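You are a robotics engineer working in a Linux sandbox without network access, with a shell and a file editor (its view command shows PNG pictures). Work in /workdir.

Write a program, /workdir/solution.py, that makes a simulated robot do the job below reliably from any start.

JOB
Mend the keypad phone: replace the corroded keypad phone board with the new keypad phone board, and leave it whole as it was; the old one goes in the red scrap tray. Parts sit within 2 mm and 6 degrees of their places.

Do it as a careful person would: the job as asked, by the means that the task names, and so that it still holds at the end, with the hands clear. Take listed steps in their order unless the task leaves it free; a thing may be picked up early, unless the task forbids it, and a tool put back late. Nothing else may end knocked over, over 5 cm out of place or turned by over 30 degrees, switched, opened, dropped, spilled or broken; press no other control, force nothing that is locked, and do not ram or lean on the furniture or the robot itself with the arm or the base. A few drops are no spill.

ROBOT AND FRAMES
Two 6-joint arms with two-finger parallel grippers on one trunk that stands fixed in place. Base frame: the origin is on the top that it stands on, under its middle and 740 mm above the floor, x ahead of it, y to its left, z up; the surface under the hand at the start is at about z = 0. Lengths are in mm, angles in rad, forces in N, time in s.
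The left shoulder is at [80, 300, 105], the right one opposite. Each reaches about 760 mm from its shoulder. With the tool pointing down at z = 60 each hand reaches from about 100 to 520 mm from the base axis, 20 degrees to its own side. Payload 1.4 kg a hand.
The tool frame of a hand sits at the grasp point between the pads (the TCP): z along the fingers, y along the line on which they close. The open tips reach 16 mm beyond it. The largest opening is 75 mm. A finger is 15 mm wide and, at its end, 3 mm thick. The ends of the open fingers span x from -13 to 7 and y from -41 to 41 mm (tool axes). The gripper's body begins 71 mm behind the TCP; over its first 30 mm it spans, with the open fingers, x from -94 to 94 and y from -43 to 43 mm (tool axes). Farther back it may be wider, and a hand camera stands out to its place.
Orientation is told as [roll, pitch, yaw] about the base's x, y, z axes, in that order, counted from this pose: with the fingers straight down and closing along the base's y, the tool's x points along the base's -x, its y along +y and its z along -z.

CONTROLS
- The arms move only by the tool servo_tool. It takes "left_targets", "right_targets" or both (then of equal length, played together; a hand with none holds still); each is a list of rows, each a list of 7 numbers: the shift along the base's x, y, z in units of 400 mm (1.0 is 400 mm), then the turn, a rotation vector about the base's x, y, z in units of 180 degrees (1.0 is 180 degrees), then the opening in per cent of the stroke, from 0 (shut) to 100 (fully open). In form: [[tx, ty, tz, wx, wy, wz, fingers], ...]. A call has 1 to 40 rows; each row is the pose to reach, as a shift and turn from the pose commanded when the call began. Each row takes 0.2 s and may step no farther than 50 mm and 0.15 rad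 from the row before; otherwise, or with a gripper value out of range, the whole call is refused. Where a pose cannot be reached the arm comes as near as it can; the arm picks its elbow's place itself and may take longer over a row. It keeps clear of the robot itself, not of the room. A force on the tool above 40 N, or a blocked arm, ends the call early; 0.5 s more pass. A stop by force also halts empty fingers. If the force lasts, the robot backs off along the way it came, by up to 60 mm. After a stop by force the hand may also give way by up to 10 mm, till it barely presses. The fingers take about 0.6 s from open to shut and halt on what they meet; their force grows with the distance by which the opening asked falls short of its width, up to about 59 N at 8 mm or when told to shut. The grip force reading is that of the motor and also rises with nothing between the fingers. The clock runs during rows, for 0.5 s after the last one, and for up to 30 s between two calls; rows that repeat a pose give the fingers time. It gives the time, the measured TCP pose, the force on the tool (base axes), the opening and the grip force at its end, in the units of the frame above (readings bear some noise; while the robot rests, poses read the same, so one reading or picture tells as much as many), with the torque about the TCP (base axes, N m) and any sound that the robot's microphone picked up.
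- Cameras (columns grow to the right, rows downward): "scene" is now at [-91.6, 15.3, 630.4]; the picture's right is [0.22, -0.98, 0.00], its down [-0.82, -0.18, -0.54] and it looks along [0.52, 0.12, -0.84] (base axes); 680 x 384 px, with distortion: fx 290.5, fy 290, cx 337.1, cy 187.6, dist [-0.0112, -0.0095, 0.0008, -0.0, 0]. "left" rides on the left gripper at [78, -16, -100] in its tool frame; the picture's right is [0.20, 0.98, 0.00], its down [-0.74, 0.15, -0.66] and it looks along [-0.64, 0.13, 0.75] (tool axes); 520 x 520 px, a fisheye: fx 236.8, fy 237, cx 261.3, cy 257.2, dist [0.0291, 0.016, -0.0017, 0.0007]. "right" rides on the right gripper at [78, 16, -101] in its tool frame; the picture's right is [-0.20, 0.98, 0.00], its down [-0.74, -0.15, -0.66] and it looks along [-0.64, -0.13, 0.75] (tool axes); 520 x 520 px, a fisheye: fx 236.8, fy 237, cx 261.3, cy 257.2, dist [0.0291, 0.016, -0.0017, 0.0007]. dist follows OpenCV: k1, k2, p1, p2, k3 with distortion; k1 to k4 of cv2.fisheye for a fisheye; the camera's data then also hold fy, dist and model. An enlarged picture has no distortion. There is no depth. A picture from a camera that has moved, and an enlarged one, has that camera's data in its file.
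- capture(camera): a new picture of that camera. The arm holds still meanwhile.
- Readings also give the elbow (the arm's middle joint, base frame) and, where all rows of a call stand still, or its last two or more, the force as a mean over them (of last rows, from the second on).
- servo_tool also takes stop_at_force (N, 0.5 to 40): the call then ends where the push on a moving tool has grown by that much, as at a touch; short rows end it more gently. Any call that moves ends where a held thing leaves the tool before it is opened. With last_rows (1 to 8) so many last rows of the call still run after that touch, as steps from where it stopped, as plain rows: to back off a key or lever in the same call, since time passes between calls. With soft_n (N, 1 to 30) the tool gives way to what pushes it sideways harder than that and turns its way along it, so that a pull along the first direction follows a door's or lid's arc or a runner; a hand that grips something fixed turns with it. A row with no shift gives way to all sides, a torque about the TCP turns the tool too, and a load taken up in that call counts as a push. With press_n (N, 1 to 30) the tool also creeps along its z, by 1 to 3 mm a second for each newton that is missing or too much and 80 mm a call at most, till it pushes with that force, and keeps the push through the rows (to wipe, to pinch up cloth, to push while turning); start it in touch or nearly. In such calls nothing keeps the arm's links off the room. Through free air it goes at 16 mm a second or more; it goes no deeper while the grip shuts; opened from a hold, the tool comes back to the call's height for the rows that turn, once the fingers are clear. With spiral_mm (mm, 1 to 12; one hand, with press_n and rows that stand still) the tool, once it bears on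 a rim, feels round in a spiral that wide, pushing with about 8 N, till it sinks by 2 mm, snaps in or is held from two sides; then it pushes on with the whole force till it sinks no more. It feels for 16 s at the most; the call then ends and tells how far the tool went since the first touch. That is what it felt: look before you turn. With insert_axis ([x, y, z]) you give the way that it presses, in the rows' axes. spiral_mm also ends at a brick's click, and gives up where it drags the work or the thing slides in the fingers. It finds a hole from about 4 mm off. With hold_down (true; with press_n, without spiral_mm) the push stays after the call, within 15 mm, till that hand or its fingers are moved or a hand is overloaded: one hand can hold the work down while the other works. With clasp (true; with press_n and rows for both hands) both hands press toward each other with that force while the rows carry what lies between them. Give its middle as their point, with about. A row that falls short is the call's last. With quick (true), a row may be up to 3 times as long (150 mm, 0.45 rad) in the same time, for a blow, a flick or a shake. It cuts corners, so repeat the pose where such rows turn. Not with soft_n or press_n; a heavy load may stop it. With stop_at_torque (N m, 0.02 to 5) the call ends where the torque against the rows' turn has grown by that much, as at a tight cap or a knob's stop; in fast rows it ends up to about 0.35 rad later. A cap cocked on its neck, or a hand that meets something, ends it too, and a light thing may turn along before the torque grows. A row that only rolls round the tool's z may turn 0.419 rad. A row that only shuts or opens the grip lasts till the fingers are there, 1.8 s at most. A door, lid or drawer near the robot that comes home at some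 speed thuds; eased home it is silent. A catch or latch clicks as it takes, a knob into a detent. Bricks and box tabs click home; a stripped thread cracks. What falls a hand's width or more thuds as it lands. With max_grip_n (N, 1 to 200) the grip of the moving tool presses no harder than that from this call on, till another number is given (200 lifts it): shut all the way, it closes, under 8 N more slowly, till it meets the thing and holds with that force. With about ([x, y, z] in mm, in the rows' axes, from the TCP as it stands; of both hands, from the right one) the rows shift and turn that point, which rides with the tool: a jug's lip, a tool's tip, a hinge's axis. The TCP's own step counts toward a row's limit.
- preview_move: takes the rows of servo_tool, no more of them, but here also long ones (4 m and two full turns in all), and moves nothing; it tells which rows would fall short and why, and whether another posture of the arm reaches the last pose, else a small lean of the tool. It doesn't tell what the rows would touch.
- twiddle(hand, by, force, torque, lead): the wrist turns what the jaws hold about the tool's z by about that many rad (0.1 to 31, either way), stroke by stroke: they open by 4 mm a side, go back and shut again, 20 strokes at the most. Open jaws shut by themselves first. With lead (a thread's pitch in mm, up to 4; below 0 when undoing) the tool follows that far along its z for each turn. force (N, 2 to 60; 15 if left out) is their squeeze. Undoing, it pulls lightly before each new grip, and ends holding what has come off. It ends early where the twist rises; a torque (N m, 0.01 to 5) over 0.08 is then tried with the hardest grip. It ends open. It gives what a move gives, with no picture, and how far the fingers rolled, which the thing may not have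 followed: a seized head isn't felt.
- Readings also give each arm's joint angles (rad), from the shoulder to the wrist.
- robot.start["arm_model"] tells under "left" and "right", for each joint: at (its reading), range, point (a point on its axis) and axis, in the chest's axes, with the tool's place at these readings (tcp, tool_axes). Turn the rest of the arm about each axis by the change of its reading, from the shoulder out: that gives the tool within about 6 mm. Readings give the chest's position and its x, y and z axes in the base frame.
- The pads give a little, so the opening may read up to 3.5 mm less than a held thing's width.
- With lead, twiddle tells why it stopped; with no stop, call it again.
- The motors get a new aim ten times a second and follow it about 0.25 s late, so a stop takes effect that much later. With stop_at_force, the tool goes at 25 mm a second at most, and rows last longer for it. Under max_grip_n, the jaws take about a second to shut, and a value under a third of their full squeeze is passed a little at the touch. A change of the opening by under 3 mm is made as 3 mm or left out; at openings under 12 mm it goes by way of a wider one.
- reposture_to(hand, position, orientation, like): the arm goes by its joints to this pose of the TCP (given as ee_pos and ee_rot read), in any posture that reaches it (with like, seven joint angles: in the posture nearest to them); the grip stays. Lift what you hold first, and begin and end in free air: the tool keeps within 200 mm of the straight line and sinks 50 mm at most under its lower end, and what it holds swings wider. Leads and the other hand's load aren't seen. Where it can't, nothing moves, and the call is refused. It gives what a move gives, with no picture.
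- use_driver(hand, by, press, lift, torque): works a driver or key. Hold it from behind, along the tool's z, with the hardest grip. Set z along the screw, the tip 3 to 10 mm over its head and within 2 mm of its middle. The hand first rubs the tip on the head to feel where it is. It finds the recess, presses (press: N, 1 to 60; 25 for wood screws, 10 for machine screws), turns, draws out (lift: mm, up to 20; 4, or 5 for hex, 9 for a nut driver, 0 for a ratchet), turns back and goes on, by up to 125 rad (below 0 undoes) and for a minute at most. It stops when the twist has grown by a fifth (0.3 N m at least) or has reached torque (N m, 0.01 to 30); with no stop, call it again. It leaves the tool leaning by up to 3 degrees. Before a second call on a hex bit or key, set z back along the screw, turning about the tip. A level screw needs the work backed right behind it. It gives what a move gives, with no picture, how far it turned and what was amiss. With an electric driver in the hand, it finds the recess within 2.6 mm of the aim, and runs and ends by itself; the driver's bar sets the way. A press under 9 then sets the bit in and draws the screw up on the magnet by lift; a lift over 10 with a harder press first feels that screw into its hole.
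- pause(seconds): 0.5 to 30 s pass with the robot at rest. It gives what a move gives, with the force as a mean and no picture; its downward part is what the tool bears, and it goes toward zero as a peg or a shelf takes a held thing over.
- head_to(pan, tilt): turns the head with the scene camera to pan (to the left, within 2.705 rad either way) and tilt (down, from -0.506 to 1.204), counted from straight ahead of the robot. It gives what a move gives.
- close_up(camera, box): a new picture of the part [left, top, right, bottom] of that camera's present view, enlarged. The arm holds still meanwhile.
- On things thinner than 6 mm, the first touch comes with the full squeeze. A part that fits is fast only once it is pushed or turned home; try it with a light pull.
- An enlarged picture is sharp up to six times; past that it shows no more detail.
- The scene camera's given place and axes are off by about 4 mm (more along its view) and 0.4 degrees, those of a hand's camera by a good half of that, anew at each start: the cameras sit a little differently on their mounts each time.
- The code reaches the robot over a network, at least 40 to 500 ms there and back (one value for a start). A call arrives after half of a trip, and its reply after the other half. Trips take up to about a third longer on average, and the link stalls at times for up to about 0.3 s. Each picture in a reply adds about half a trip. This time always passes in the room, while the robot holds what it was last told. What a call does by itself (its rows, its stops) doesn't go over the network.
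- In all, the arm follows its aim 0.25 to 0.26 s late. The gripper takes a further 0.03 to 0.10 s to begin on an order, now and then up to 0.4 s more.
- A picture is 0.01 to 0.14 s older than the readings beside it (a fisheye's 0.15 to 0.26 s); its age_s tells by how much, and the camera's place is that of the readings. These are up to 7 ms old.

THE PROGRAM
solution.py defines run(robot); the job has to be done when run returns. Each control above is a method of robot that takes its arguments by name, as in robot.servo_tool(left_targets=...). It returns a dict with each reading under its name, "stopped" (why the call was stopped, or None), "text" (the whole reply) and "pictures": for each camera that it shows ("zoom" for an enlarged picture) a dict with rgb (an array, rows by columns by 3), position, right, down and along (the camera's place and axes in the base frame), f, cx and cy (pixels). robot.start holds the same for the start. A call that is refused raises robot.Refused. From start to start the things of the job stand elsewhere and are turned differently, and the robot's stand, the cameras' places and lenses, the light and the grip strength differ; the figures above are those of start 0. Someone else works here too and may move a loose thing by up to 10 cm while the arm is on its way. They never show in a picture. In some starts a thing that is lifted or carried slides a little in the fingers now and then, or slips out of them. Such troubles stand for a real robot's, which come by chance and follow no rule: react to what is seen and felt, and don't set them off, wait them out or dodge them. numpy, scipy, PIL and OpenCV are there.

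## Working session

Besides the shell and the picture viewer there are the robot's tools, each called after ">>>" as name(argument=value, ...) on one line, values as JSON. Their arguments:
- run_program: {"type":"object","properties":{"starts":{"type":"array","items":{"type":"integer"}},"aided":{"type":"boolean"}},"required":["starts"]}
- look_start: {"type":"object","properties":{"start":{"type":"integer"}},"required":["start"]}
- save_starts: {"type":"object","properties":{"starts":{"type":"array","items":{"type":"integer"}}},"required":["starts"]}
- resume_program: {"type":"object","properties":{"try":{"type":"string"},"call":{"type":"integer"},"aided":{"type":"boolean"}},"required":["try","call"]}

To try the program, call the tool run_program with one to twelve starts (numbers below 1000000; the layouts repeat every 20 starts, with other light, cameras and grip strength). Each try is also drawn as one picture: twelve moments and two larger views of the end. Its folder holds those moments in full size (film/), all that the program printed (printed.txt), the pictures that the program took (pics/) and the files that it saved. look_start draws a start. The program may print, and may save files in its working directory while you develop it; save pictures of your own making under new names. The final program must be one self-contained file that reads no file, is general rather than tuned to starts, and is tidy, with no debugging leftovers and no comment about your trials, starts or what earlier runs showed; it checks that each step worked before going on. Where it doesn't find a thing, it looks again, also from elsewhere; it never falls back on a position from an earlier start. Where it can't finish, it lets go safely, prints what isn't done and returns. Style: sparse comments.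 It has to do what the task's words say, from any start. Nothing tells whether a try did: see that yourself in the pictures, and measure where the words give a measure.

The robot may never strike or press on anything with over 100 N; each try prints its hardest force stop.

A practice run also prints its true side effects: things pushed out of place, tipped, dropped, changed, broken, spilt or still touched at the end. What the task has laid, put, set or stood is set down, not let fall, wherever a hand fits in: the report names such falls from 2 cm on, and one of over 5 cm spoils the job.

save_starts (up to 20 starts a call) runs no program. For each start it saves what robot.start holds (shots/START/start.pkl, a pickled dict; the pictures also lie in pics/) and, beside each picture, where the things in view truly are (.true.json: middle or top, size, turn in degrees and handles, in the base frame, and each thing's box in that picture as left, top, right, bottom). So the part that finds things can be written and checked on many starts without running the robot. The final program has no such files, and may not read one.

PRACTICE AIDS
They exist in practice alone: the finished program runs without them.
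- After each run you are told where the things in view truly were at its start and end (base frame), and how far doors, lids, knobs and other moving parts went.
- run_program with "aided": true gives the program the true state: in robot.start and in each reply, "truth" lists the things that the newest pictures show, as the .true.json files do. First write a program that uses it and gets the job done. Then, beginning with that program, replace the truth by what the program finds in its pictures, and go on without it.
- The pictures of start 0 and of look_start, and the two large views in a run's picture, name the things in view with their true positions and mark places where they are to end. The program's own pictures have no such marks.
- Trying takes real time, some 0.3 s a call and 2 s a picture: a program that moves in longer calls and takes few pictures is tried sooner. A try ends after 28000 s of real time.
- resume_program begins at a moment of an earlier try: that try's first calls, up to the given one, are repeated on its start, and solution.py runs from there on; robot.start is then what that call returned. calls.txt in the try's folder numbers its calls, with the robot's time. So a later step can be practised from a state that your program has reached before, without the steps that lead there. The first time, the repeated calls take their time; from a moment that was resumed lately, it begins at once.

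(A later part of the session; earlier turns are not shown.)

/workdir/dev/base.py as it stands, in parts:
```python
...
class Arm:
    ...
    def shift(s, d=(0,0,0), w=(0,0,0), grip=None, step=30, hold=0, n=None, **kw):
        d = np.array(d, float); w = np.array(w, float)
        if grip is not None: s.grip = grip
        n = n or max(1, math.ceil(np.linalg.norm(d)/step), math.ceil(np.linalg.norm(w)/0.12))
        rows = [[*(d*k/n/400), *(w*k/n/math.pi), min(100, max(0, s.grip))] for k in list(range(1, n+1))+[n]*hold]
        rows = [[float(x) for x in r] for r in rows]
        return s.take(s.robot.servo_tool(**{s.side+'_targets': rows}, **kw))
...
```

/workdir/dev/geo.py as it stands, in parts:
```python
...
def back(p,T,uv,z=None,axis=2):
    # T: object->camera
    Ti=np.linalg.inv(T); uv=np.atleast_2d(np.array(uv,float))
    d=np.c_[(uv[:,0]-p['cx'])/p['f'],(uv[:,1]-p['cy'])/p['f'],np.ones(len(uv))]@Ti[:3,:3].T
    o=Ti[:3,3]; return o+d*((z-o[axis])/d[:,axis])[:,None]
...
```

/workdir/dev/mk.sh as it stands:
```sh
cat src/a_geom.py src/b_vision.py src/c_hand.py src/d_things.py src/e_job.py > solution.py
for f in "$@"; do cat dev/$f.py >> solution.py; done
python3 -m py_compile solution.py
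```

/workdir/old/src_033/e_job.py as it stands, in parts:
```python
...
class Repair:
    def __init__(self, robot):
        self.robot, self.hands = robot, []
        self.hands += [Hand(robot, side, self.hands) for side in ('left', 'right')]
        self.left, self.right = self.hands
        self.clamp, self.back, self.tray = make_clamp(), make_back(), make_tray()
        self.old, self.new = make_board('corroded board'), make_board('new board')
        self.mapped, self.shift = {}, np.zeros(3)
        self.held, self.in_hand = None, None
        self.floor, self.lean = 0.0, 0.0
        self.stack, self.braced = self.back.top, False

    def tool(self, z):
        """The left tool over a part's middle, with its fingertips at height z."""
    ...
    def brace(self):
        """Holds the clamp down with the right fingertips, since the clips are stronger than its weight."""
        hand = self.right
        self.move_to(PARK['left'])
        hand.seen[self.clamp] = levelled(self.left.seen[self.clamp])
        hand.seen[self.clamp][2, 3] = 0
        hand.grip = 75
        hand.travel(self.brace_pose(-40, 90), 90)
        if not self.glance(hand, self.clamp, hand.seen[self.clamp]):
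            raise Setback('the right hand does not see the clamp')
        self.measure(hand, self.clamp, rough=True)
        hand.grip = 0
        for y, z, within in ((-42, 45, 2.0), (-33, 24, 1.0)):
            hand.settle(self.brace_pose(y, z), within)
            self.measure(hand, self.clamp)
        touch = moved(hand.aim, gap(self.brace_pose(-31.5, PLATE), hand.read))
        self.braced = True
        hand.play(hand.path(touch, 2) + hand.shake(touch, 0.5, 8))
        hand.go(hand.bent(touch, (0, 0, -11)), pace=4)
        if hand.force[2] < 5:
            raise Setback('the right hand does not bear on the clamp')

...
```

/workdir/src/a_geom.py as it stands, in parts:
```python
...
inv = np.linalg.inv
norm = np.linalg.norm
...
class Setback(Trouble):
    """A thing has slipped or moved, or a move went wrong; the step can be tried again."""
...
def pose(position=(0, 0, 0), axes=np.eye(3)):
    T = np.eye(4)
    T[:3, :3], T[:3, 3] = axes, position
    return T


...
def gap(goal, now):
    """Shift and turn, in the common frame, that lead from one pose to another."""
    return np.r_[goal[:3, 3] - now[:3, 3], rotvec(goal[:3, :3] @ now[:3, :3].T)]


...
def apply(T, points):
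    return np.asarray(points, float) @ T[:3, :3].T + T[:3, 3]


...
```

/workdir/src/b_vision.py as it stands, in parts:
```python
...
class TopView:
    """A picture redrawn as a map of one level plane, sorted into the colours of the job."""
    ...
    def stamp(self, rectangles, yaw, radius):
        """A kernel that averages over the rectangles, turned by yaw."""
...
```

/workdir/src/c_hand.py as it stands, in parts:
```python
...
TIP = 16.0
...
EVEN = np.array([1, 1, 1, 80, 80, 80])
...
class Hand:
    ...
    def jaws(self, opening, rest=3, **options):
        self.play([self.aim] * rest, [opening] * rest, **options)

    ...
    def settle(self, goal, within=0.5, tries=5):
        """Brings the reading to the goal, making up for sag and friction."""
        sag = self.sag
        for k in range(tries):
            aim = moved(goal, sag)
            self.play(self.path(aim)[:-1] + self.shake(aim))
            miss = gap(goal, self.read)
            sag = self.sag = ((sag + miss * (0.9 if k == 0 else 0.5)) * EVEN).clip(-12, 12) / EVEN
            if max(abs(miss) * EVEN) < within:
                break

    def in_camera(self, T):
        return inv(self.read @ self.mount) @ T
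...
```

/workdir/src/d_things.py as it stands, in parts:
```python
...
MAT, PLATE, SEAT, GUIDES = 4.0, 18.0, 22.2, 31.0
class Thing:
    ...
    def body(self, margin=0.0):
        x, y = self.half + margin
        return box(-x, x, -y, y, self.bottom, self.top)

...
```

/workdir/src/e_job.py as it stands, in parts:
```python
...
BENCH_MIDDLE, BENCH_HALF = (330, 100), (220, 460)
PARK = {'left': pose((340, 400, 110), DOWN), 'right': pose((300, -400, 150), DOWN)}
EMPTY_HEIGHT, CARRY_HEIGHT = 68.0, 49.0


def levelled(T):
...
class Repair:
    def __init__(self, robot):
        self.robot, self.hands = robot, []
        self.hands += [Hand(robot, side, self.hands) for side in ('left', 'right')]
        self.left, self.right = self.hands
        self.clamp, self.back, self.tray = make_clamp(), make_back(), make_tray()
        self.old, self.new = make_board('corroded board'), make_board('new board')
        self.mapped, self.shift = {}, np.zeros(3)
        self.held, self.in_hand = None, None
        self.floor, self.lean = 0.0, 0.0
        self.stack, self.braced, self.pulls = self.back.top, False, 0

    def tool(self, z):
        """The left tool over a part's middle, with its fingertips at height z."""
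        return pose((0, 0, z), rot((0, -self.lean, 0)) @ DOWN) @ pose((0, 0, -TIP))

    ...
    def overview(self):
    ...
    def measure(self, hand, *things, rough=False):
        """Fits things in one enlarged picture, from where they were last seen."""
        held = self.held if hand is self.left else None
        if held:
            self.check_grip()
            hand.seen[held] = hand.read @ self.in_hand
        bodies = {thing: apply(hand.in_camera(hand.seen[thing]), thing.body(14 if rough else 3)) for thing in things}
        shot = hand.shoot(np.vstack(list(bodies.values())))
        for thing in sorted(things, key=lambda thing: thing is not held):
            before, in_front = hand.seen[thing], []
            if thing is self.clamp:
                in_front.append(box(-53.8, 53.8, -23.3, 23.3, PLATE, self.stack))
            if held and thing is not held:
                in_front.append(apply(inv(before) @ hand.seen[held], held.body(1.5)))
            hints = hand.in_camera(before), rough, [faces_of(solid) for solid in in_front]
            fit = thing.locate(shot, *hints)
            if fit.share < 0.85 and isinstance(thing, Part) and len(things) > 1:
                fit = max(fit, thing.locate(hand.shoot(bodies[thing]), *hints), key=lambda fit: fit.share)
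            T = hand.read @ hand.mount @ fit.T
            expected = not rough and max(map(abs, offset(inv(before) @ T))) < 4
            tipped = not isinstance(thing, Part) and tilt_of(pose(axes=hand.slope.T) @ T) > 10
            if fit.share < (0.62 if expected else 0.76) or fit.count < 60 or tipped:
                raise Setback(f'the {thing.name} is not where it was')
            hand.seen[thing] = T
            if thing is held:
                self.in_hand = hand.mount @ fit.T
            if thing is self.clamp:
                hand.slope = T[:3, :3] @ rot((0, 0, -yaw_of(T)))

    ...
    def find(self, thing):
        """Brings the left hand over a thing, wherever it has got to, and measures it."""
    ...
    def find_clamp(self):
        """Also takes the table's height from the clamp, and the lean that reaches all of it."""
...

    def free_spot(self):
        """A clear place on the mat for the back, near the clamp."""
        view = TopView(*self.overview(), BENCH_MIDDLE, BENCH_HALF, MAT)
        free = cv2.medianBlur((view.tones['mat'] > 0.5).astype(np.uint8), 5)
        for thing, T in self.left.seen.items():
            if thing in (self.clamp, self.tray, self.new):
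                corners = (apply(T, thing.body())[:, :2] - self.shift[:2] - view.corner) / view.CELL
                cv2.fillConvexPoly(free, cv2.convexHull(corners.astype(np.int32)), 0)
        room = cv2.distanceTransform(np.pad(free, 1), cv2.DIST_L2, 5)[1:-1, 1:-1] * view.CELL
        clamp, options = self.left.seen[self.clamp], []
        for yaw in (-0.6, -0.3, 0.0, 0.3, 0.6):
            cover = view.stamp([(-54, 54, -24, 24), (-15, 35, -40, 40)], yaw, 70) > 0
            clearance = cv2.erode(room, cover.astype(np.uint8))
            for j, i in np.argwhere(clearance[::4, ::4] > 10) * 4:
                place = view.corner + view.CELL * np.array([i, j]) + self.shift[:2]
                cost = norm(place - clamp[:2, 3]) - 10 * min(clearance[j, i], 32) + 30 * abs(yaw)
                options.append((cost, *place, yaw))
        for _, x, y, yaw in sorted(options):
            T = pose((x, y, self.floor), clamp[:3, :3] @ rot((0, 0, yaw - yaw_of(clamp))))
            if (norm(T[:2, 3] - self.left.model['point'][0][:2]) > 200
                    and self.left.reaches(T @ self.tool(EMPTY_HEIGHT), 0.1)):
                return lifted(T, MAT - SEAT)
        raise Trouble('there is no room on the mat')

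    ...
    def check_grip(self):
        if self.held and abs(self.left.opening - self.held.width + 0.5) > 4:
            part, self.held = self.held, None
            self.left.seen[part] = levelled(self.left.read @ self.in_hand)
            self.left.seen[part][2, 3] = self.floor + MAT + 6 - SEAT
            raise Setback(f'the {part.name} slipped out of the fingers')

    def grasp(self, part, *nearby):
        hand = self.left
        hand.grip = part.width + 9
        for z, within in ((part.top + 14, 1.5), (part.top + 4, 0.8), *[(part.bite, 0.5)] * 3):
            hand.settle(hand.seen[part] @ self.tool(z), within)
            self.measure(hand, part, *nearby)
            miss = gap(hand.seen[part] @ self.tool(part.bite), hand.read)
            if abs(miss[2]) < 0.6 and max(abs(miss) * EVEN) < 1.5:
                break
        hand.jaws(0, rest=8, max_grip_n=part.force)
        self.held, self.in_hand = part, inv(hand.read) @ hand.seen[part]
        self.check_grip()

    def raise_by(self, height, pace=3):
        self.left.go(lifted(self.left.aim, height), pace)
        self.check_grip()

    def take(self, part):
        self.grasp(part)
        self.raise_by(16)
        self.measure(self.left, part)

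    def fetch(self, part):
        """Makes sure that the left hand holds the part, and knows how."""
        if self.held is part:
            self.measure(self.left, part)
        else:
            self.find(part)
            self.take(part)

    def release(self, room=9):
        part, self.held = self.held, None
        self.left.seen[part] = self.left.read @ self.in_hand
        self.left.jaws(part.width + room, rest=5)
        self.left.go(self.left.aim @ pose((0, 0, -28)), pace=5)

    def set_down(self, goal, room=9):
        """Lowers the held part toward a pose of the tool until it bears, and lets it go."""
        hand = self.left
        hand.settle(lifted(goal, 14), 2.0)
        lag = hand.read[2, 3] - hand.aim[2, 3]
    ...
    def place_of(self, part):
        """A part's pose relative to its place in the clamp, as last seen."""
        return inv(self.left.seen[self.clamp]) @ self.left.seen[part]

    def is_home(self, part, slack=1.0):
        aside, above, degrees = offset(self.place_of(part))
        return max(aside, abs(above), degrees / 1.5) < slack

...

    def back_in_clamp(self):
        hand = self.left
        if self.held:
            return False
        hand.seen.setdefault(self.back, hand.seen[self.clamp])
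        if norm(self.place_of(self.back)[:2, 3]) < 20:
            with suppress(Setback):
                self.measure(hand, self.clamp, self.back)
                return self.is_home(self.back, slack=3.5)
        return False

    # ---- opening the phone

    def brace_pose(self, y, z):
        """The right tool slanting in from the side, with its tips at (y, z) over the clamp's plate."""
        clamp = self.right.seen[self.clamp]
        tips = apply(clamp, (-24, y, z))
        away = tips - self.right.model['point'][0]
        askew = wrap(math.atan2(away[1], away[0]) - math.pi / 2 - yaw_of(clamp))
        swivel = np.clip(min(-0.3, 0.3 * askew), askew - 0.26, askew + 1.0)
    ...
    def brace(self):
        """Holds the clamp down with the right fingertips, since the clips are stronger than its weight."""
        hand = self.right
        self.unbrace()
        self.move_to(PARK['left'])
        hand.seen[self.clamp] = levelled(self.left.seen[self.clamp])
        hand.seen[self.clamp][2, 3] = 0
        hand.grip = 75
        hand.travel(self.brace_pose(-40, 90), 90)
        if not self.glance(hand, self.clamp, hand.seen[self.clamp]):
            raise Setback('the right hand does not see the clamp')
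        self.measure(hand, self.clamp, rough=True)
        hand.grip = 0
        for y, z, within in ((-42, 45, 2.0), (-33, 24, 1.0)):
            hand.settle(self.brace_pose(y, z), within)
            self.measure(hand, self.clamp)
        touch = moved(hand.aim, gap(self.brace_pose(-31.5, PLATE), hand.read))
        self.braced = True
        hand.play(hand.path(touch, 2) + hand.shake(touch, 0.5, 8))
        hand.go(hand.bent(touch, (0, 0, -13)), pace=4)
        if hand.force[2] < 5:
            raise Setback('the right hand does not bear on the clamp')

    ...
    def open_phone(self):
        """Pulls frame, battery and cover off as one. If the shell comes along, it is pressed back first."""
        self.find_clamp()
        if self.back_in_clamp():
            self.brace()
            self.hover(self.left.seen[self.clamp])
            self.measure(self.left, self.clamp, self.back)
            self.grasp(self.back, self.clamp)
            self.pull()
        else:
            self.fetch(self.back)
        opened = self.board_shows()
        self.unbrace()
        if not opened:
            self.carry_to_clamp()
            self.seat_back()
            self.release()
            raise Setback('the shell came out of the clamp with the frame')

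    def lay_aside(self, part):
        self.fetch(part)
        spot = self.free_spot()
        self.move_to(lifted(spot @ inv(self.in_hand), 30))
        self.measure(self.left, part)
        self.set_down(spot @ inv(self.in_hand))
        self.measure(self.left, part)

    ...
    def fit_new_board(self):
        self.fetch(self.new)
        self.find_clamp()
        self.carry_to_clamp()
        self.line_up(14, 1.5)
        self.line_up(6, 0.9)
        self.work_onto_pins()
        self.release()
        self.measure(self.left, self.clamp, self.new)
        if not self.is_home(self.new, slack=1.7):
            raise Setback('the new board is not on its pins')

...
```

View /workdir/pics/m.png

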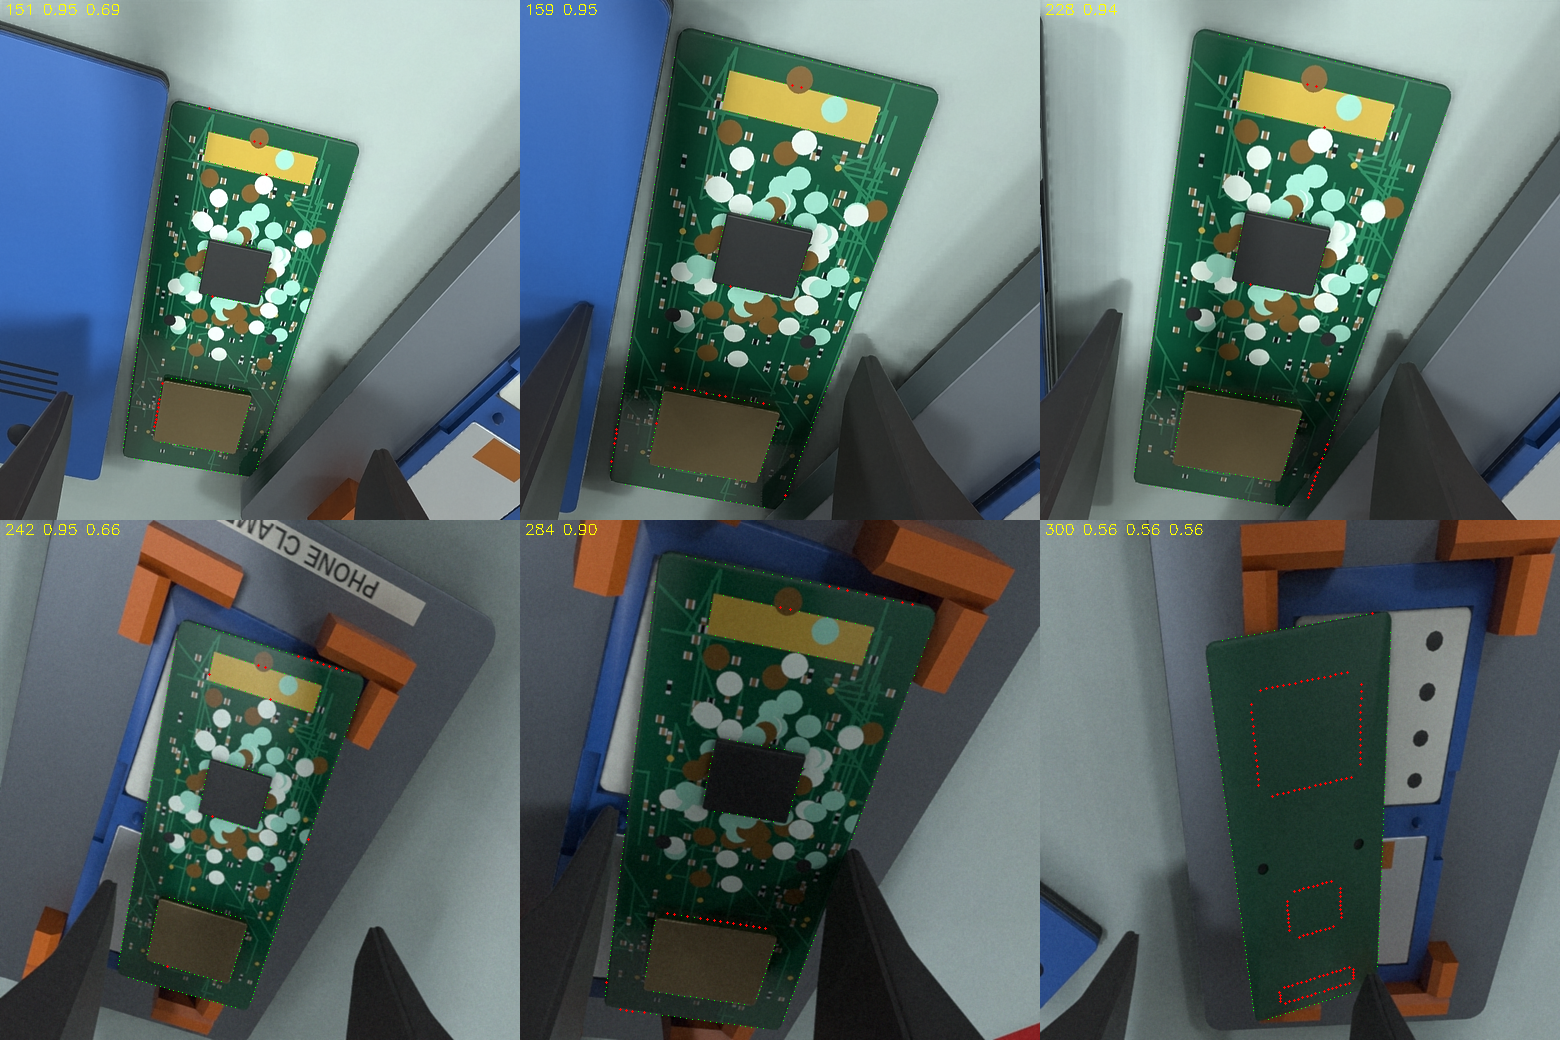

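```bash
cd /workdir && python3 dev/see.py 2 1.5 030_3:136,174 && for r in runs/03[01]_*; do echo "$r $(grep -A3 '> work_onto_pins' $r/trace.txt | grep -c '  m l') $(sed -n '/> fit_new_board/,/> close_phone/p' $r/trace.txt | grep '  m l' | tail -1 | sed 's/tip.*rel/rel/' | cut -c1-140) $(grep -h '] spot' $r/trace.txt | cut -d']' -f2-)"; done
```

```text
runs/030_start1 2 [163 353s]   m l ['phone', 'new b'] 0.90/516 0.90/522 0.81/249 0.79/244 rel [ 0.22 -0.13 -0.41 -1.67  0.05  0.13]  f [ 0.6 -0.1 -0.4] op 52.  spot [280.49 171.78 -16.18] 0.0006119843071062029
runs/030_start10 2 [136 257s]   m l ['phone', 'new b'] 0.95/556 0.91/279 rel [ 0.01 -0.26 -0.61 -0.43  0.17  0.21]  f [ 0.2 -0.1  0.2] op 52.4  spot [303.21 237.71 -17.11] 0.009824881068561594
runs/030_start11 2 [127 248s]   m l ['phone', 'new b'] 1.00/579 0.89/273 0.89/273 rel [ 0.72  0.02 -0.65 -0.17  0.09  0.06]  f [-0.4  0.2 -0.4] op 52.6  spot [295.85 174.09 -17.38] -0.0008662145410779799
runs/030_start3 4 [174 435s]   m l ['phone', 'new b'] 0.88/511 0.88/511 0.80/246 0.80/246 rel [-0.07  0.27 -0.12 -1.4   0.27  0.25]  f [-0.9  0.3 -1. ] op 52.  spot [287.52 151.16 -14.94] -0.016636242345701473
runs/030_start5 2 [112 256s]   m l ['phone', 'new b'] 1.00/605 0.95/294 rel [ 0.04  0.06 -0.53 -0.28  0.26  0.09]  f [0.8 0.3 0.1] op 52.5  spot [368.48  51.49 -17.2 ] 0.01477597982006198
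runs/030_start6 2 [133 265s]   m l ['phone', 'new b'] 0.99/579 0.84/260 0.80/245 rel [ 0.06 -0.2  -0.54 -0.91  0.14  0.05]  f [ 0.3  0.4 -1.1] op 52.4  spot [338.1  213.77 -16.98] 0.0004425888127080573
runs/030_start8 2 [111 222s]   m l ['phone', 'new b'] 0.99/567 0.91/281 rel [ 0.59  0.25 -0.48 -0.28  0.3   0.  ]  f [0.2 0.3 0.1] op 52.4  spot [278.71 221.9  -16.54] 34.38501504567417
runs/030_start9 2 [126 246s]   m l ['phone', 'new b'] 0.92/544 0.90/277 0.86/266 rel [ 0.48 -0.3  -0.17 -0.93  0.36  0.09]  f [ 0.3 -0.5 -0.7] op 52.4  spot [298.41  12.71 -19.11] 0.006247184317931926
runs/031_start107 2 [120 276s]   m l ['phone', 'new b'] 0.91/533 0.84/259 0.84/258 0.91/281 rel [ 0.56 -0.15 -0.37 -0.29  0.3   0.02]  f [-0.5  0.4  0.1] op 52.  spot [278.57  43.53 -18.64] 0.014191245715225051
runs/031_start112 2 [151 326s]   m l ['phone', 'new b'] 0.96/560 0.87/268 rel [ 0.64 -0.11 -0.4  -0.49  0.22 -0.08]  f [ 0.3 -0.5 -0.1] op 52.4  spot [280.87  -5.95 -17.5 ] -0.02568220546167855
runs/031_start113 2 [155 264s]   m l ['phone', 'new b'] 0.99/577 0.91/280 rel [ 0.42 -0.21 -0.55 -0.28  0.2  -0.09]  f [ 0.3  0.2 -0.1] op 52.5  spot [285.38  -9.94 -16.71] 0.0027653452872089044
runs/031_start114 0  
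runs/031_start116 2 [158 383s]   m l ['phone', 'new b'] 0.99/580 0.87/269 rel [ 0.27 -0.35  0.5  -1.28 -1.93 -0.19]  f [-1.6  0.5 -0.6] op 52.4  spot [233.27 195.64 -16.89] 34.04801966896048
runs/031_start117 2 [159 310s]   m l ['phone', 'new b'] 0.99/576 0.94/288 rel [ 0.53  0.09 -0.61 -0.04  0.16  0.13]  f [-0.1 -0.9 -0.2] op 52.4  spot [283.67  60.22 -18.8 ] -0.0022951937249732707
 spot [235.67   4.22 -18.8 ] -0.0022951937249732707
runs/031_start118 2 [147 308s]   m l ['phone', 'new b'] 0.99/578 0.90/276 rel [ 0.01 -0.26 -0.23 -0.57  0.17 -0.24]  f [ 0.   0.1 -0.6] op 52.4  spot [240.56 -25.42 -15.84] -0.006214919634609622
runs/031_start119 2 [138 269s]   m l ['phone', 'new b'] 0.99/612 0.94/289 rel [ 0.23 -0.14 -0.35 -0.11  0.37 -0.15]  f [ 0.3 -0.3 -0.3] op 52.4  spot [289.86 211.73 -17.49] 0.011762448803567672
```

View /workdir/pics/m.png

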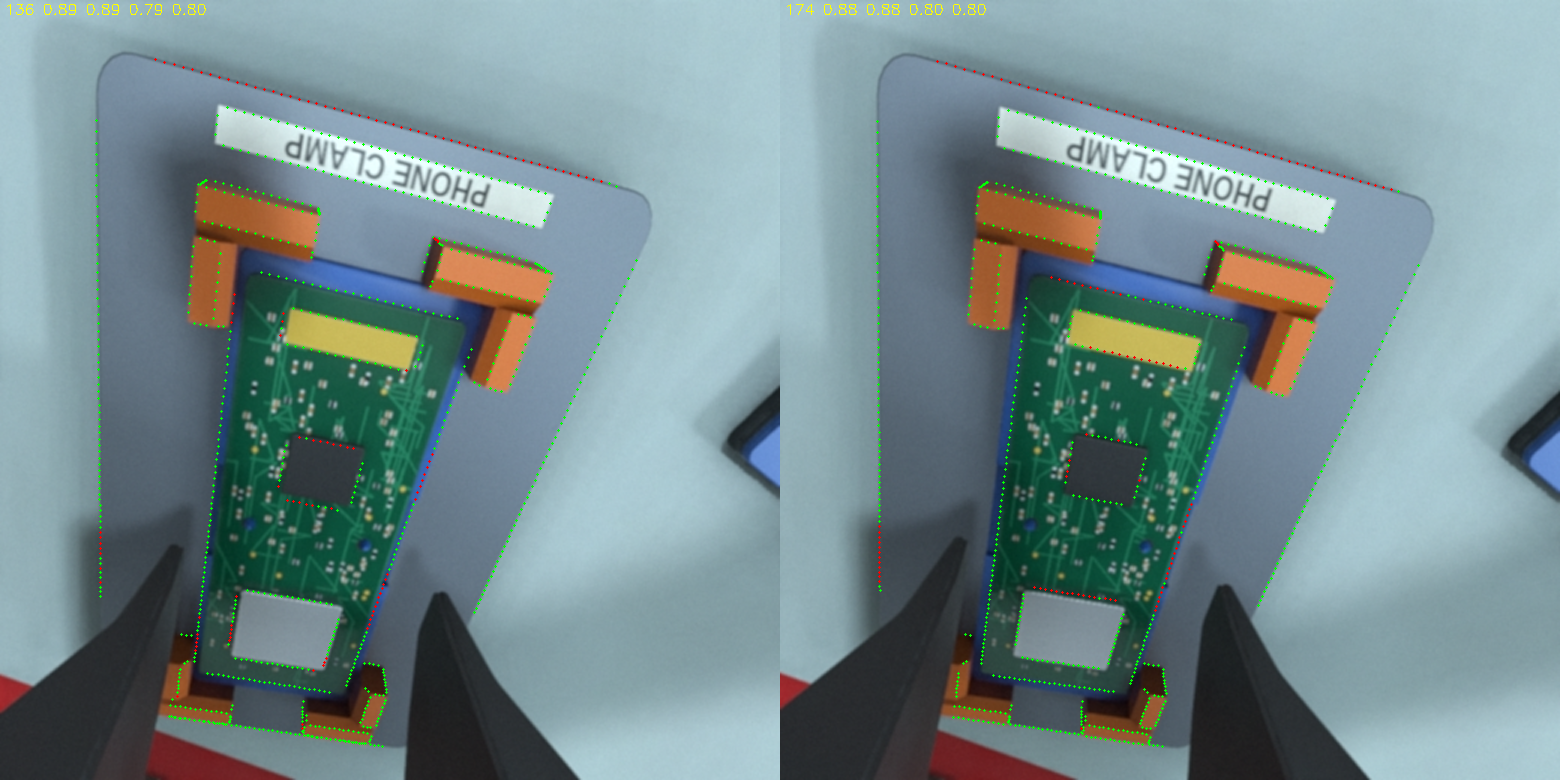

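```bash
cd /workdir && python3 - <<'EOF'
def sub(path, old, new):
    s=open(path).read(); assert s.count(old)==1, (path, old[:60], s.count(old)); open(path,'w').write(s.replace(old,new))
def between(path, a, b, new):
    s=open(path).read(); i=s.index(a); j=s.index(b,i); open(path,'w').write(s[:i]+new+s[j:])
H='src/c_hand.py'; J='src/e_job.py'
sub(H,"""            sag = self.sag = ((sag + miss * (0.9 if k == 0 else 0.5)) * EVEN).clip(-12, 12) / EVEN
            if max(abs(miss) * EVEN) < within:
                break
""","""            sag = ((sag + miss * (0.9 if k == 0 else 0.5)) * EVEN).clip(-12, 12) / EVEN
            if max(abs(miss) * EVEN) < within:
                self.sag = sag
                return
""")
sub(J,"(0, 0, -13)), pace=4)","(0, 0, -11)), pace=4)")
sub(J,"EMPTY_HEIGHT, CARRY_HEIGHT = 68.0, 49.0\n","EMPTY_HEIGHT, CARRY_HEIGHT = 68.0, 49.0\nGRIPS = [(0, 0, 0), (0, 0, 1.3), (-30, 0, 1.0), (30, 0, 1.0)]\n")
sub(J,"        self.stack, self.braced, self.pulls = self.back.top, False, 0\n","        self.stack, self.braced = self.back.top, False\n        self.pulls, self.misses = 0, 0\n")
sub(J,"if fit.share < 0.85 and isinstance(thing, Part)","if fit.share < 0.92 and isinstance(thing, Part)")
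between(J,"    def free_spot(self):","        for _, x, y, yaw in sorted(options):",'''    def free_spot(self):
        """A clear place on the mat, near the clamp but off the ways that the boards take."""
        view, seen = TopView(*self.overview(), BENCH_MIDDLE, BENCH_HALF, MAT), self.left.seen
        clamp, options = seen[self.clamp], []
        free = cv2.medianBlur((view.tones['mat'] > 0.5).astype(np.uint8), 5)
        off_way = np.ones_like(free)

        def cells(points):
            return ((points[:, :2] - self.shift[:2] - view.corner) / view.CELL).astype(np.int32)

        for thing in seen.keys() - {self.held}:
            cv2.fillConvexPoly(free, cv2.convexHull(cells(apply(seen[thing], thing.body()))), 0)
            cv2.polylines(off_way, [cells(np.array([clamp[:3, 3], seen[thing][:3, 3]]))], False, 0)
        room = cv2.distanceTransform(np.pad(free, 1), cv2.DIST_L2, 5)[1:-1, 1:-1] * view.CELL
        off_way = cv2.distanceTransform(off_way, cv2.DIST_L2, 5) * view.CELL
        for yaw in (-0.6, -0.3, 0.0, 0.3, 0.6):
            footprint = view.stamp([(-54, 54, -24, 24), (-15, 35, -40, 40)], yaw, 70) > 0
            clearance = cv2.erode(room, footprint.astype(np.uint8))
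            for j, i in np.argwhere(clearance[::4, ::4] > 10) * 4:
                place = view.corner + view.CELL * np.array([i, j]) + self.shift[:2]
                merit = 10 * min(clearance[j, i], 32) + 3 * min(off_way[j, i], 110) - 30 * abs(yaw)
                options.append((norm(place - clamp[:2, 3]) - merit, *place, yaw))
''')
between(J,"    def grasp(self, part, *nearby):","    def raise_by",'''    def grasp(self, part, *nearby, shift=(0, 0, 0)):
        hand = self.left
        hand.grip = part.width + 9
        for z, within in ((part.top + 14, 1.5), (part.top + 4, 0.8), *[(part.bite, 0.5)] * 3):
            hand.settle(hand.seen[part] @ pose(shift) @ self.tool(z), within)
            self.measure(hand, part, *nearby)
            miss = gap(hand.seen[part] @ pose(shift) @ self.tool(part.bite), hand.read)
            if abs(miss[2]) < 0.6 and max(abs(miss) * EVEN) < 1.5:
                break
        if apply(inv(hand.seen[part]) @ hand.read, (0, 0, TIP))[2] > part.top + 1:
            raise Setback(f'the fingers find no room beside the {part.name}')
        hand.jaws(0, rest=8, max_grip_n=part.force)
        self.held, self.in_hand = part, inv(hand.read) @ hand.seen[part]
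        self.check_grip()

''')
between(J,"    def take(self, part):","    def release",'''    def take(self, part):
        """Lifts a part; after a miss it tries a shallower grip, then one at either end."""
        self.misses += 1
        self.grasp(part, shift=GRIPS[(self.misses - 1) % len(GRIPS)])
        self.raise_by(16)
        self.measure(self.left, part)
        self.misses = 0

    def fetch(self, part):
        """Makes sure that the left hand holds the part, and knows how."""
        if self.held is part:
            self.measure(self.left, part)
        else:
            self.find(part)
            self.take(part)

    def fetch_by_middle(self, part):
        self.fetch(part)
        if abs(apply(inv(self.in_hand), (0, 0, TIP))[0]) > 10:
            self.lay_aside(part)
            raise Setback(f'the {part.name} was held too far from its middle')

''')
between(J,"    def back_in_clamp(self):","    # ---- opening the phone",'''    def lies_home(self, part, slack):
        """Looks whether a part lies in its place; a doubtful look is repeated from higher up."""
        hand = self.left
        for again in (False, True):
            if again:
                self.raise_by(8)
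            hand.seen[part] = hand.seen[self.clamp]
            with suppress(Setback):
                self.measure(hand, self.clamp, part)
                if self.is_home(part, slack):
                    return True
        return False

    def back_in_clamp(self):
        elsewhere = self.back in self.left.seen and norm(self.place_of(self.back)[:2, 3]) > 20
        return not self.held and not elsewhere and self.lies_home(self.back, slack=3.5)

''')
sub(J,"        self.fetch(self.new)\n","        self.fetch_by_middle(self.new)\n")
sub(J,"""        self.measure(self.left, self.clamp, self.new)
        if not self.is_home(self.new, slack=1.7):
""","""        if not self.lies_home(self.new, slack=1.7):
""")
sub(J,"""            self.fetch(self.back)
            self.find_clamp()
""","""            self.fetch_by_middle(self.back)
            self.find_clamp()
""")
EOF
sh dev/mk.sh hook && sed -n '/def open_phone/,/def withdraw/p' src/e_job.py | head -5
```

```text
    def open_phone(self):
        """Pulls frame, battery and cover off as one. If the shell comes along, it is pressed back first."""
        self.find_clamp()
        if self.back_in_clamp():
            self.brace()
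```

>>> run_program(starts=[114,117,200,201,202,215,204,207])

```text
start 114: the program ran to its end; ended at 414 s after 198 calls; force stops 0; side effects: none; picture: runs/035_start114/film.png
truly, at the start (base frame, mm): phone clamp middle [395.0, 73.0, 18.0], turned -100.0 degrees; new keypad phone board middle [331.0, 315.0, 15.0], turned -89.0 degrees; blue front shell middle [395.0, 73.0, 22.0], turned -100.0 degrees; black middle frame middle [395.0, 73.0, 26.0], turned -100.0 degrees; blue battery cover middle [395.0, 73.0, 31.0], turned -100.0 degrees; red scrap tray inside top [335.0, -125.0, 8.0], turned -89.0 degrees; water damage lesson board middle [352.0, 145.0, 7.0], turned -89.0 degrees; red scrap tray middle [335.0, -125.0, 14.0], turned -89.0 degrees; leaflet middle [635.0, 150.0, 133.0], turned -90.0 degrees
truly, at the end (base frame, mm): phone clamp middle [394.0, 74.0, 18.0], turned -100.0 degrees; new keypad phone board middle [395.0, 74.0, 24.0], turned -100.0 degrees; blue front shell middle [394.0, 74.0, 22.0], turned -100.0 degrees; black middle frame middle [394.0, 74.0, 26.0], turned -100.0 degrees; blue battery cover middle [394.0, 74.0, 31.0], turned -100.0 degrees; corroded keypad phone board middle [334.0, -126.0, 10.0], turned -89.0 degrees; red scrap tray inside top [335.0, -125.0, 8.0], turned -89.0 degrees; water damage lesson board middle [352.0, 145.0, 7.0], turned -89.0 degrees; red scrap tray middle [335.0, -125.0, 14.0], turned -89.0 degrees; leaflet middle [635.0, 150.0, 133.0], turned -90.0 degrees
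20F The phone is mended.

start 117: the program ran to its end; ended at 466 s after 233 calls; force stops 0; side effects: none; picture: runs/035_start117/film.png
truly, at the start (base frame, mm): phone clamp middle [300.0, 185.0, 18.0], turned -95.0 degrees; new keypad phone board middle [288.0, 310.0, 15.0], turned -90.0 degrees; blue front shell middle [300.0, 185.0, 22.0], turned -95.0 degrees; black middle frame middle [300.0, 185.0, 26.0], turned -95.0 degrees; blue battery cover middle [300.0, 185.0, 31.0], turned -95.0 degrees; red scrap tray inside top [289.0, -130.0, 8.0], turned -90.0 degrees; water damage lesson board middle [309.0, 140.0, 7.0], turned -90.0 degrees; red scrap tray middle [289.0, -130.0, 14.0], turned -90.0 degrees; leaflet middle [585.0, 150.0, 133.0], turned -90.0 degrees
truly, at the end (base frame, mm): phone clamp middle [300.0, 187.0, 18.0], turned -94.0 degrees; new keypad phone board middle [300.0, 187.0, 24.0], turned -94.0 degrees; blue front shell middle [300.0, 187.0, 22.0], turned -94.0 degrees; black middle frame middle [300.0, 187.0, 26.0], turned -94.0 degrees; blue battery cover middle [299.0, 187.0, 31.0], turned -94.0 degrees; corroded keypad phone board middle [288.0, -131.0, 10.0], turned -90.0 degrees; red scrap tray inside top [289.0, -130.0, 8.0], turned -90.0 degrees; water damage lesson board middle [309.0, 140.0, 7.0], turned -90.0 degrees; red scrap tray middle [289.0, -130.0, 14.0], turned -90.0 degrees; leaflet middle [585.0, 150.0, 133.0], turned -90.0 degrees
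17S the shell came out of the clamp with the frame; trying again
17F The phone is mended.

start 200: the program ran to its end; ended at 544 s after 283 calls; force stops 0; side effects: none; picture: runs/035_start200/film.png
truly, at the start (base frame, mm): phone clamp middle [302.0, 92.0, 18.0], turned -109.0 degrees; new keypad phone board middle [332.0, 281.0, 15.0], turned -89.0 degrees; blue front shell middle [302.0, 92.0, 22.0], turned -109.0 degrees; black middle frame middle [302.0, 92.0, 26.0], turned -109.0 degrees; blue battery cover middle [302.0, 92.0, 31.0], turned -109.0 degrees; red scrap tray inside top [338.0, -159.0, 8.0], turned -89.0 degrees; red scrap tray middle [338.0, -159.0, 14.0], turned -89.0 degrees; water damage lesson board middle [354.0, 111.0, 7.0], turned -89.0 degrees; leaflet middle [640.0, 186.0, 133.0], turned -89.0 degrees
truly, at the end (base frame, mm): phone clamp middle [302.0, 94.0, 18.0], turned -108.0 degrees; new keypad phone board middle [302.0, 93.0, 24.0], turned -108.0 degrees; blue front shell middle [302.0, 94.0, 22.0], turned -108.0 degrees; black middle frame middle [302.0, 94.0, 26.0], turned -108.0 degrees; blue battery cover middle [302.0, 94.0, 31.0], turned -108.0 degrees; corroded keypad phone board middle [336.0, -160.0, 10.0], turned -89.0 degrees; red scrap tray inside top [338.0, -159.0, 8.0], turned -89.0 degrees; red scrap tray middle [338.0, -159.0, 14.0], turned -89.0 degrees; water damage lesson board middle [354.0, 111.0, 7.0], turned -89.0 degrees; leaflet middle [640.0, 186.0, 133.0], turned -89.0 degrees
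13S the shell came out of the clamp with the frame; trying again
6S the shell came out of the clamp with the frame; trying again
12F The phone is mended.

start 201: the program ran to its end; ended at 621 s after 289 calls; force stops 0; side effects: none; picture: runs/035_start201/film.png
truly, at the start (base frame, mm): phone clamp middle [315.0, 36.0, 18.0], turned -67.0 degrees; new keypad phone board middle [345.0, 270.0, 15.0], turned -90.0 degrees; blue front shell middle [315.0, 36.0, 22.0], turned -67.0 degrees; black middle frame middle [315.0, 36.0, 26.0], turned -67.0 degrees; blue battery cover middle [315.0, 36.0, 31.0], turned -67.0 degrees; red scrap tray inside top [345.0, -170.0, 8.0], turned -90.0 degrees; red scrap tray middle [345.0, -170.0, 14.0], turned -90.0 degrees; water damage lesson board middle [365.0, 100.0, 7.0], turned -90.0 degrees; leaflet middle [636.0, 91.0, 133.0], turned -90.0 degrees
truly, at the end (base frame, mm): phone clamp middle [314.0, 37.0, 18.0], turned -67.0 degrees; new keypad phone board middle [314.0, 37.0, 24.0], turned -66.0 degrees; blue front shell middle [314.0, 37.0, 22.0], turned -67.0 degrees; black middle frame middle [314.0, 37.0, 26.0], turned -67.0 degrees; blue battery cover middle [314.0, 37.0, 31.0], turned -67.0 degrees; corroded keypad phone board middle [345.0, -171.0, 10.0], turned -89.0 degrees; red scrap tray inside top [345.0, -170.0, 8.0], turned -90.0 degrees; red scrap tray middle [345.0, -170.0, 14.0], turned -90.0 degrees; water damage lesson board middle [365.0, 100.0, 7.0], turned -90.0 degrees; leaflet middle [636.0, 91.0, 133.0], turned -90.0 degrees
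17F STOP 153 stopped in row 7 (left hand): the held thing left the tool; the commanded pose is now the 
a move of the left arm was cut short; trying again
STOP 226 stopped in row 6 (left hand): the held thing left the tool; the commanded pose is now the 
a move of the left arm was cut short; trying again
The phone is mended.

start 202: the program ran to its end; ended at 1406 s after 513 calls; force stops 0; side effects: none; picture: runs/035_start202/film.png
truly, at the start (base frame, mm): phone clamp middle [387.0, 91.0, 18.0], turned -115.0 degrees; new keypad phone board middle [328.0, 335.0, 15.0], turned -89.0 degrees; blue front shell middle [387.0, 91.0, 22.0], turned -115.0 degrees; black middle frame middle [387.0, 91.0, 26.0], turned -115.0 degrees; blue battery cover middle [387.0, 91.0, 31.0], turned -115.0 degrees; red scrap tray inside top [337.0, -105.0, 8.0], turned -89.0 degrees; water damage lesson board middle [351.0, 166.0, 7.0], turned -89.0 degrees; red scrap tray middle [337.0, -105.0, 14.0], turned -89.0 degrees; leaflet middle [635.0, 150.0, 133.0], turned -90.0 degrees
truly, at the end (base frame, mm): phone clamp middle [388.0, 90.0, 18.0], turned -115.0 degrees; small display module middle [412.0, 79.0, 21.0], turned -115.0 degrees; rubber key sheet middle [365.0, 100.0, 21.0], turned -114.0 degrees; new keypad phone board middle [416.0, 159.0, 6.0], turned -117.0 degrees; blue front shell middle [388.0, 90.0, 22.0], turned -115.0 degrees; black middle frame middle [266.0, 220.0, 8.0], turned -91.0 degrees; blue battery cover middle [266.0, 220.0, 13.0], turned -91.0 degrees; corroded keypad phone board middle [334.0, -104.0, 10.0], turned -89.0 degrees; red scrap tray inside top [337.0, -105.0, 8.0], turned -89.0 degrees; water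 damage lesson board middle [352.0, 165.0, 7.0], turned -89.0 degrees; red scrap tray middle [337.0, -105.0, 14.0], turned -89.0 degrees; leaflet middle [635.0, 150.0, 133.0], turned -90.0 degrees
10STOP 57 stopped in row 4 (left hand): the held thing left the tool; the commanded pose is now the 
a move of the left arm was cut short; trying again
S the shell came out of the clamp with the frame; trying again
12F STOP 197 stopped in row 5 (left hand): the held thing left the tool; the commanded pose is now the 
a move of the left arm was cut short; trying again
STOP 225 stopped in row 12 (left hand): the held thing left the tool; the commanded pose is now the
a move of the left arm was cut short; trying again
the fingers find no room beside the new board; trying again
the fingers find no room beside the new board; trying again
the fingers find no room beside the new board; trying again
the fingers find no room beside the new board; trying again
the fingers find no room beside the new board; trying again
the fingers find no room beside the new board; trying again
the fingers find no room beside the new board; trying again
the fingers find no room beside the new board; trying again
Stopped, as the fingers find no room beside the new board. Not done: fit the new board, close the phone.

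start 215: the program ran to its end; ended at 438 s after 204 calls; force stops 0; side effects: none; picture: runs/035_start215/film.png
truly, at the start (base frame, mm): phone clamp middle [363.0, 74.0, 18.0], turned -37.0 degrees; new keypad phone board middle [334.0, 214.0, 15.0], turned -91.0 degrees; blue front shell middle [363.0, 74.0, 22.0], turned -37.0 degrees; black middle frame middle [363.0, 74.0, 26.0], turned -37.0 degrees; blue battery cover middle [363.0, 74.0, 31.0], turned -37.0 degrees; red scrap tray inside top [326.0, -226.0, 8.0], turned -91.0 degrees; red scrap tray middle [326.0, -226.0, 14.0], turned -91.0 degrees; water damage lesson board middle [351.0, 44.0, 7.0], turned -91.0 degrees; leaflet middle [635.0, 50.0, 133.0], turned -90.0 degrees
truly, at the end (base frame, mm): phone clamp middle [363.0, 74.0, 18.0], turned -37.0 degrees; new keypad phone board middle [362.0, 74.0, 24.0], turned -37.0 degrees; blue front shell middle [363.0, 74.0, 22.0], turned -37.0 degrees; black middle frame middle [363.0, 74.0, 26.0], turned -37.0 degrees; blue battery cover middle [363.0, 74.0, 31.0], turned -37.0 degrees; corroded keypad phone board middle [327.0, -230.0, 10.0], turned -91.0 degrees; red scrap tray inside top [326.0, -225.0, 8.0], turned -91.0 degrees; red scrap tray middle [326.0, -225.0, 14.0], turned -91.0 degrees; water damage lesson board middle [351.0, 44.0, 7.0], turned -91.0 degrees
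15F The phone is mended.

start 204: the program ran to its end; ended at 405 s after 195 calls; force stops 0; side effects: none; picture: runs/035_start204/film.png
truly, at the start (base frame, mm): phone clamp middle [331.0, 88.0, 18.0], turned -55.0 degrees; new keypad phone board middle [340.0, 300.0, 15.0], turned -90.0 degrees; blue front shell middle [331.0, 88.0, 22.0], turned -55.0 degrees; black middle frame middle [331.0, 88.0, 26.0], turned -55.0 degrees; blue battery cover middle [331.0, 88.0, 31.0], turned -55.0 degrees; red scrap tray inside top [343.0, -140.0, 8.0], turned -90.0 degrees; water damage lesson board middle [361.0, 130.0, 7.0], turned -90.0 degrees; red scrap tray middle [343.0, -140.0, 14.0], turned -90.0 degrees; leaflet middle [642.0, 174.0, 133.0], turned -90.0 degrees
truly, at the end (base frame, mm): phone clamp middle [331.0, 88.0, 18.0], turned -55.0 degrees; new keypad phone board middle [331.0, 88.0, 24.0], turned -55.0 degrees; blue front shell middle [331.0, 88.0, 22.0], turned -55.0 degrees; black middle frame middle [331.0, 88.0, 26.0], turned -55.0 degrees; blue battery cover middle [331.0, 88.0, 31.0], turned -55.0 degrees; corroded keypad phone board middle [341.0, -139.0, 10.0], turned -90.0 degrees; red scrap tray inside top [343.0, -140.0, 8.0], turned -90.0 degrees; water damage lesson board middle [361.0, 130.0, 7.0], turned -90.0 degrees; red scrap tray middle [343.0, -140.0, 14.0], turned -90.0 degrees; leaflet middle [642.0, 174.0, 133.0], turned -90.0 degrees
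14F The phone is mended.

start 207: the program ran to its end; ended at 364 s after 178 calls; force stops 0; side effects: none; picture: runs/035_start207/film.png
truly, at the start (base frame, mm): phone clamp middle [367.0, 154.0, 18.0], turned -132.0 degrees; new keypad phone board middle [329.0, 299.0, 15.0], turned -89.0 degrees; blue front shell middle [367.0, 154.0, 22.0], turned -132.0 degrees; black middle frame middle [367.0, 154.0, 26.0], turned -132.0 degrees; blue battery cover middle [367.0, 154.0, 31.0], turned -132.0 degrees; red scrap tray inside top [337.0, -141.0, 8.0], turned -89.0 degrees; red scrap tray middle [337.0, -141.0, 14.0], turned -89.0 degrees; water damage lesson board middle [352.0, 130.0, 7.0], turned -89.0 degrees; leaflet middle [635.0, 150.0, 133.0], turned -90.0 degrees
truly, at the end (base frame, mm): phone clamp middle [367.0, 155.0, 18.0], turned -132.0 degrees; new keypad phone board middle [367.0, 155.0, 24.0], turned -132.0 degrees; blue front shell middle [367.0, 155.0, 22.0], turned -132.0 degrees; black middle frame middle [367.0, 155.0, 26.0], turned -132.0 degrees; blue battery cover middle [367.0, 155.0, 31.0], turned -132.0 degrees; corroded keypad phone board middle [336.0, -141.0, 10.0], turned -89.0 degrees; red scrap tray inside top [338.0, -141.0, 8.0], turned -89.0 degrees; water damage lesson board middle [352.0, 130.0, 7.0], turned -89.0 degrees; red scrap tray middle [338.0, -141.0, 14.0], turned -89.0 degrees; leaflet middle [635.0, 150.0, 133.0], turned -90.0 degrees
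16F The phone is mended.
```

```bash
cd /workdir && for s in 200 202 117; do echo == $s; cut -c1-150 runs/035_start$s/trace.txt | grep -B1 -A17 "> pull" | grep "  m l \['back\|  pull\|HEARD\|shows\|STOP" | awk '/  pull/{printf "%s/%s ", $4,$5; next} {print ""; print}' | grep -v '^$' | head -24; done
```

```text
== 200
[28 56s]   m l ['back ', 'phone'] 1.00/210 0.96/539 tip [-1.14 -0.63 24.02] [-0.6 -0.4 -0.1]  rel [-0.17 -0.02  0.18 -0.09  0.14 -0.01]  f [-0.2 -0.9 
8.2/41.2 9.8/41.3 11.3/41.4 12.5/41.9 14.4/41.7 15.9/41.8 17.5/41.9 19.2/41.9 20.8/42.0 
[39 69s] HEARD pop
2.7/61.8 
[42 71s] shows False
[83 165s]   m l ['back ', 'phone'] 1.00/211 0.96/544 tip [-0.79 -0.6  23.74] [ 0.1  0.2 -0. ]  rel [ 0.65  0.13 -0.25  0.73  0.56  0.2 ]  f [1.7 0.  0
7.3/41.4 8.8/41.5 10.4/41.6 11.9/41.7 13.5/41.8 15.1/41.9 16.8/41.9 18.3/42.0 19.9/42.1 21.5/42.2 23.1/42.3 25.0/42.1 26.6/42.2 28.2/42.3 29.8/42.4 31.2/42.7 32.6/43.0 
[151 294s]   m l ['back ', 'phone'] 1.00/212 0.96/535 tip [-0.18 -0.59 23.73] [ 0.1 -0.1  0.2]  rel [ 0.63  0.09 -0.15  0.56  0.59  0.05]  f [-0.4  0.
9.1/41.5 11.2/41.6 13.2/41.7 15.1/41.9 17.2/41.9 19.4/41.9 21.5/42.0 23.6/42.1 25.8/42.2 
[162 306s] HEARD pop
10.2/60.1 
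[165 308s] shows True
== 202
[47 126s]   m l ['back ', 'phone'] 0.98/209 0.94/526 tip [ 0.9   1.34 25.25] [ 0.1 -4.1  0.3]  rel [ 0.    0.02 -0.    0.11  0.05  0.02]  f [-0.3  0.2
10.5/42.4 12.8/42.5 15.1/42.6 17.5/42.6 19.7/42.7 22.1/42.8 24.3/42.9 
[56 139s] HEARD pop
16.7/52.9 
[57 141s] STOPPED stopped in row 4 (left hand): the held thing left the tool; the commanded pose is now the measured one
[57 141s] ! board_shows a move of the left arm was cut short
[143 358s]   m l ['back ', 'phone'] 0.99/212 0.94/529 tip [ 0.23  0.   23.91] [ 0.  -3.8  0.2]  rel [0.01 0.02 0.03 0.08 0.05 0.03]  f [ 0.9 -0.8  1.1
10.2/41.3 12.6/41.3 14.8/41.4 16.8/41.8 19.7/41.4 
[150 368s] HEARD pop
21.8/41.7 24.0/41.8 26.3/41.9 28.6/42.0 
[154 372s] HEARD pop
12.8/60.3 
[157 374s] shows True
== 117
[32 73s]   m l ['back ', 'phone'] 0.98/210 0.96/542 tip [-0.58 -0.06 23.9 ] [-0.6 -0.3 -0.2]  rel [-0.13 -0.01  0.16  0.12  0.17  0.02]  f [ 0.6  0.3 
6.6/40.2 7.7/40.4 9.1/40.4 10.3/40.5 11.5/40.6 12.7/40.7 14.0/40.8 15.3/40.9 16.6/41.0 17.8/41.1 19.1/41.2 20.4/41.2 21.7/41.3 23.1/41.4 
[48 92s] HEARD pop
7.1/58.8 
[93 197s]   m l ['back ', 'phone'] 0.98/205 0.96/543 tip [-0.03 -0.83 24.13] [ 0.1 -0.2  0.1]  rel [ 0.63  0.09 -0.17  0.6   0.61  0.05]  f [-0.6  0.2
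6.0/40.9 7.4/40.9 8.6/41.0 9.8/41.1 11.2/41.1 12.4/41.2 13.7/41.3 14.9/41.4 16.3/41.4 17.6/41.5 18.8/41.6 20.0/41.9 21.2/42.0 
[108 215s] HEARD pop
22.4/42.2 23.7/42.3 25.0/42.4 
```

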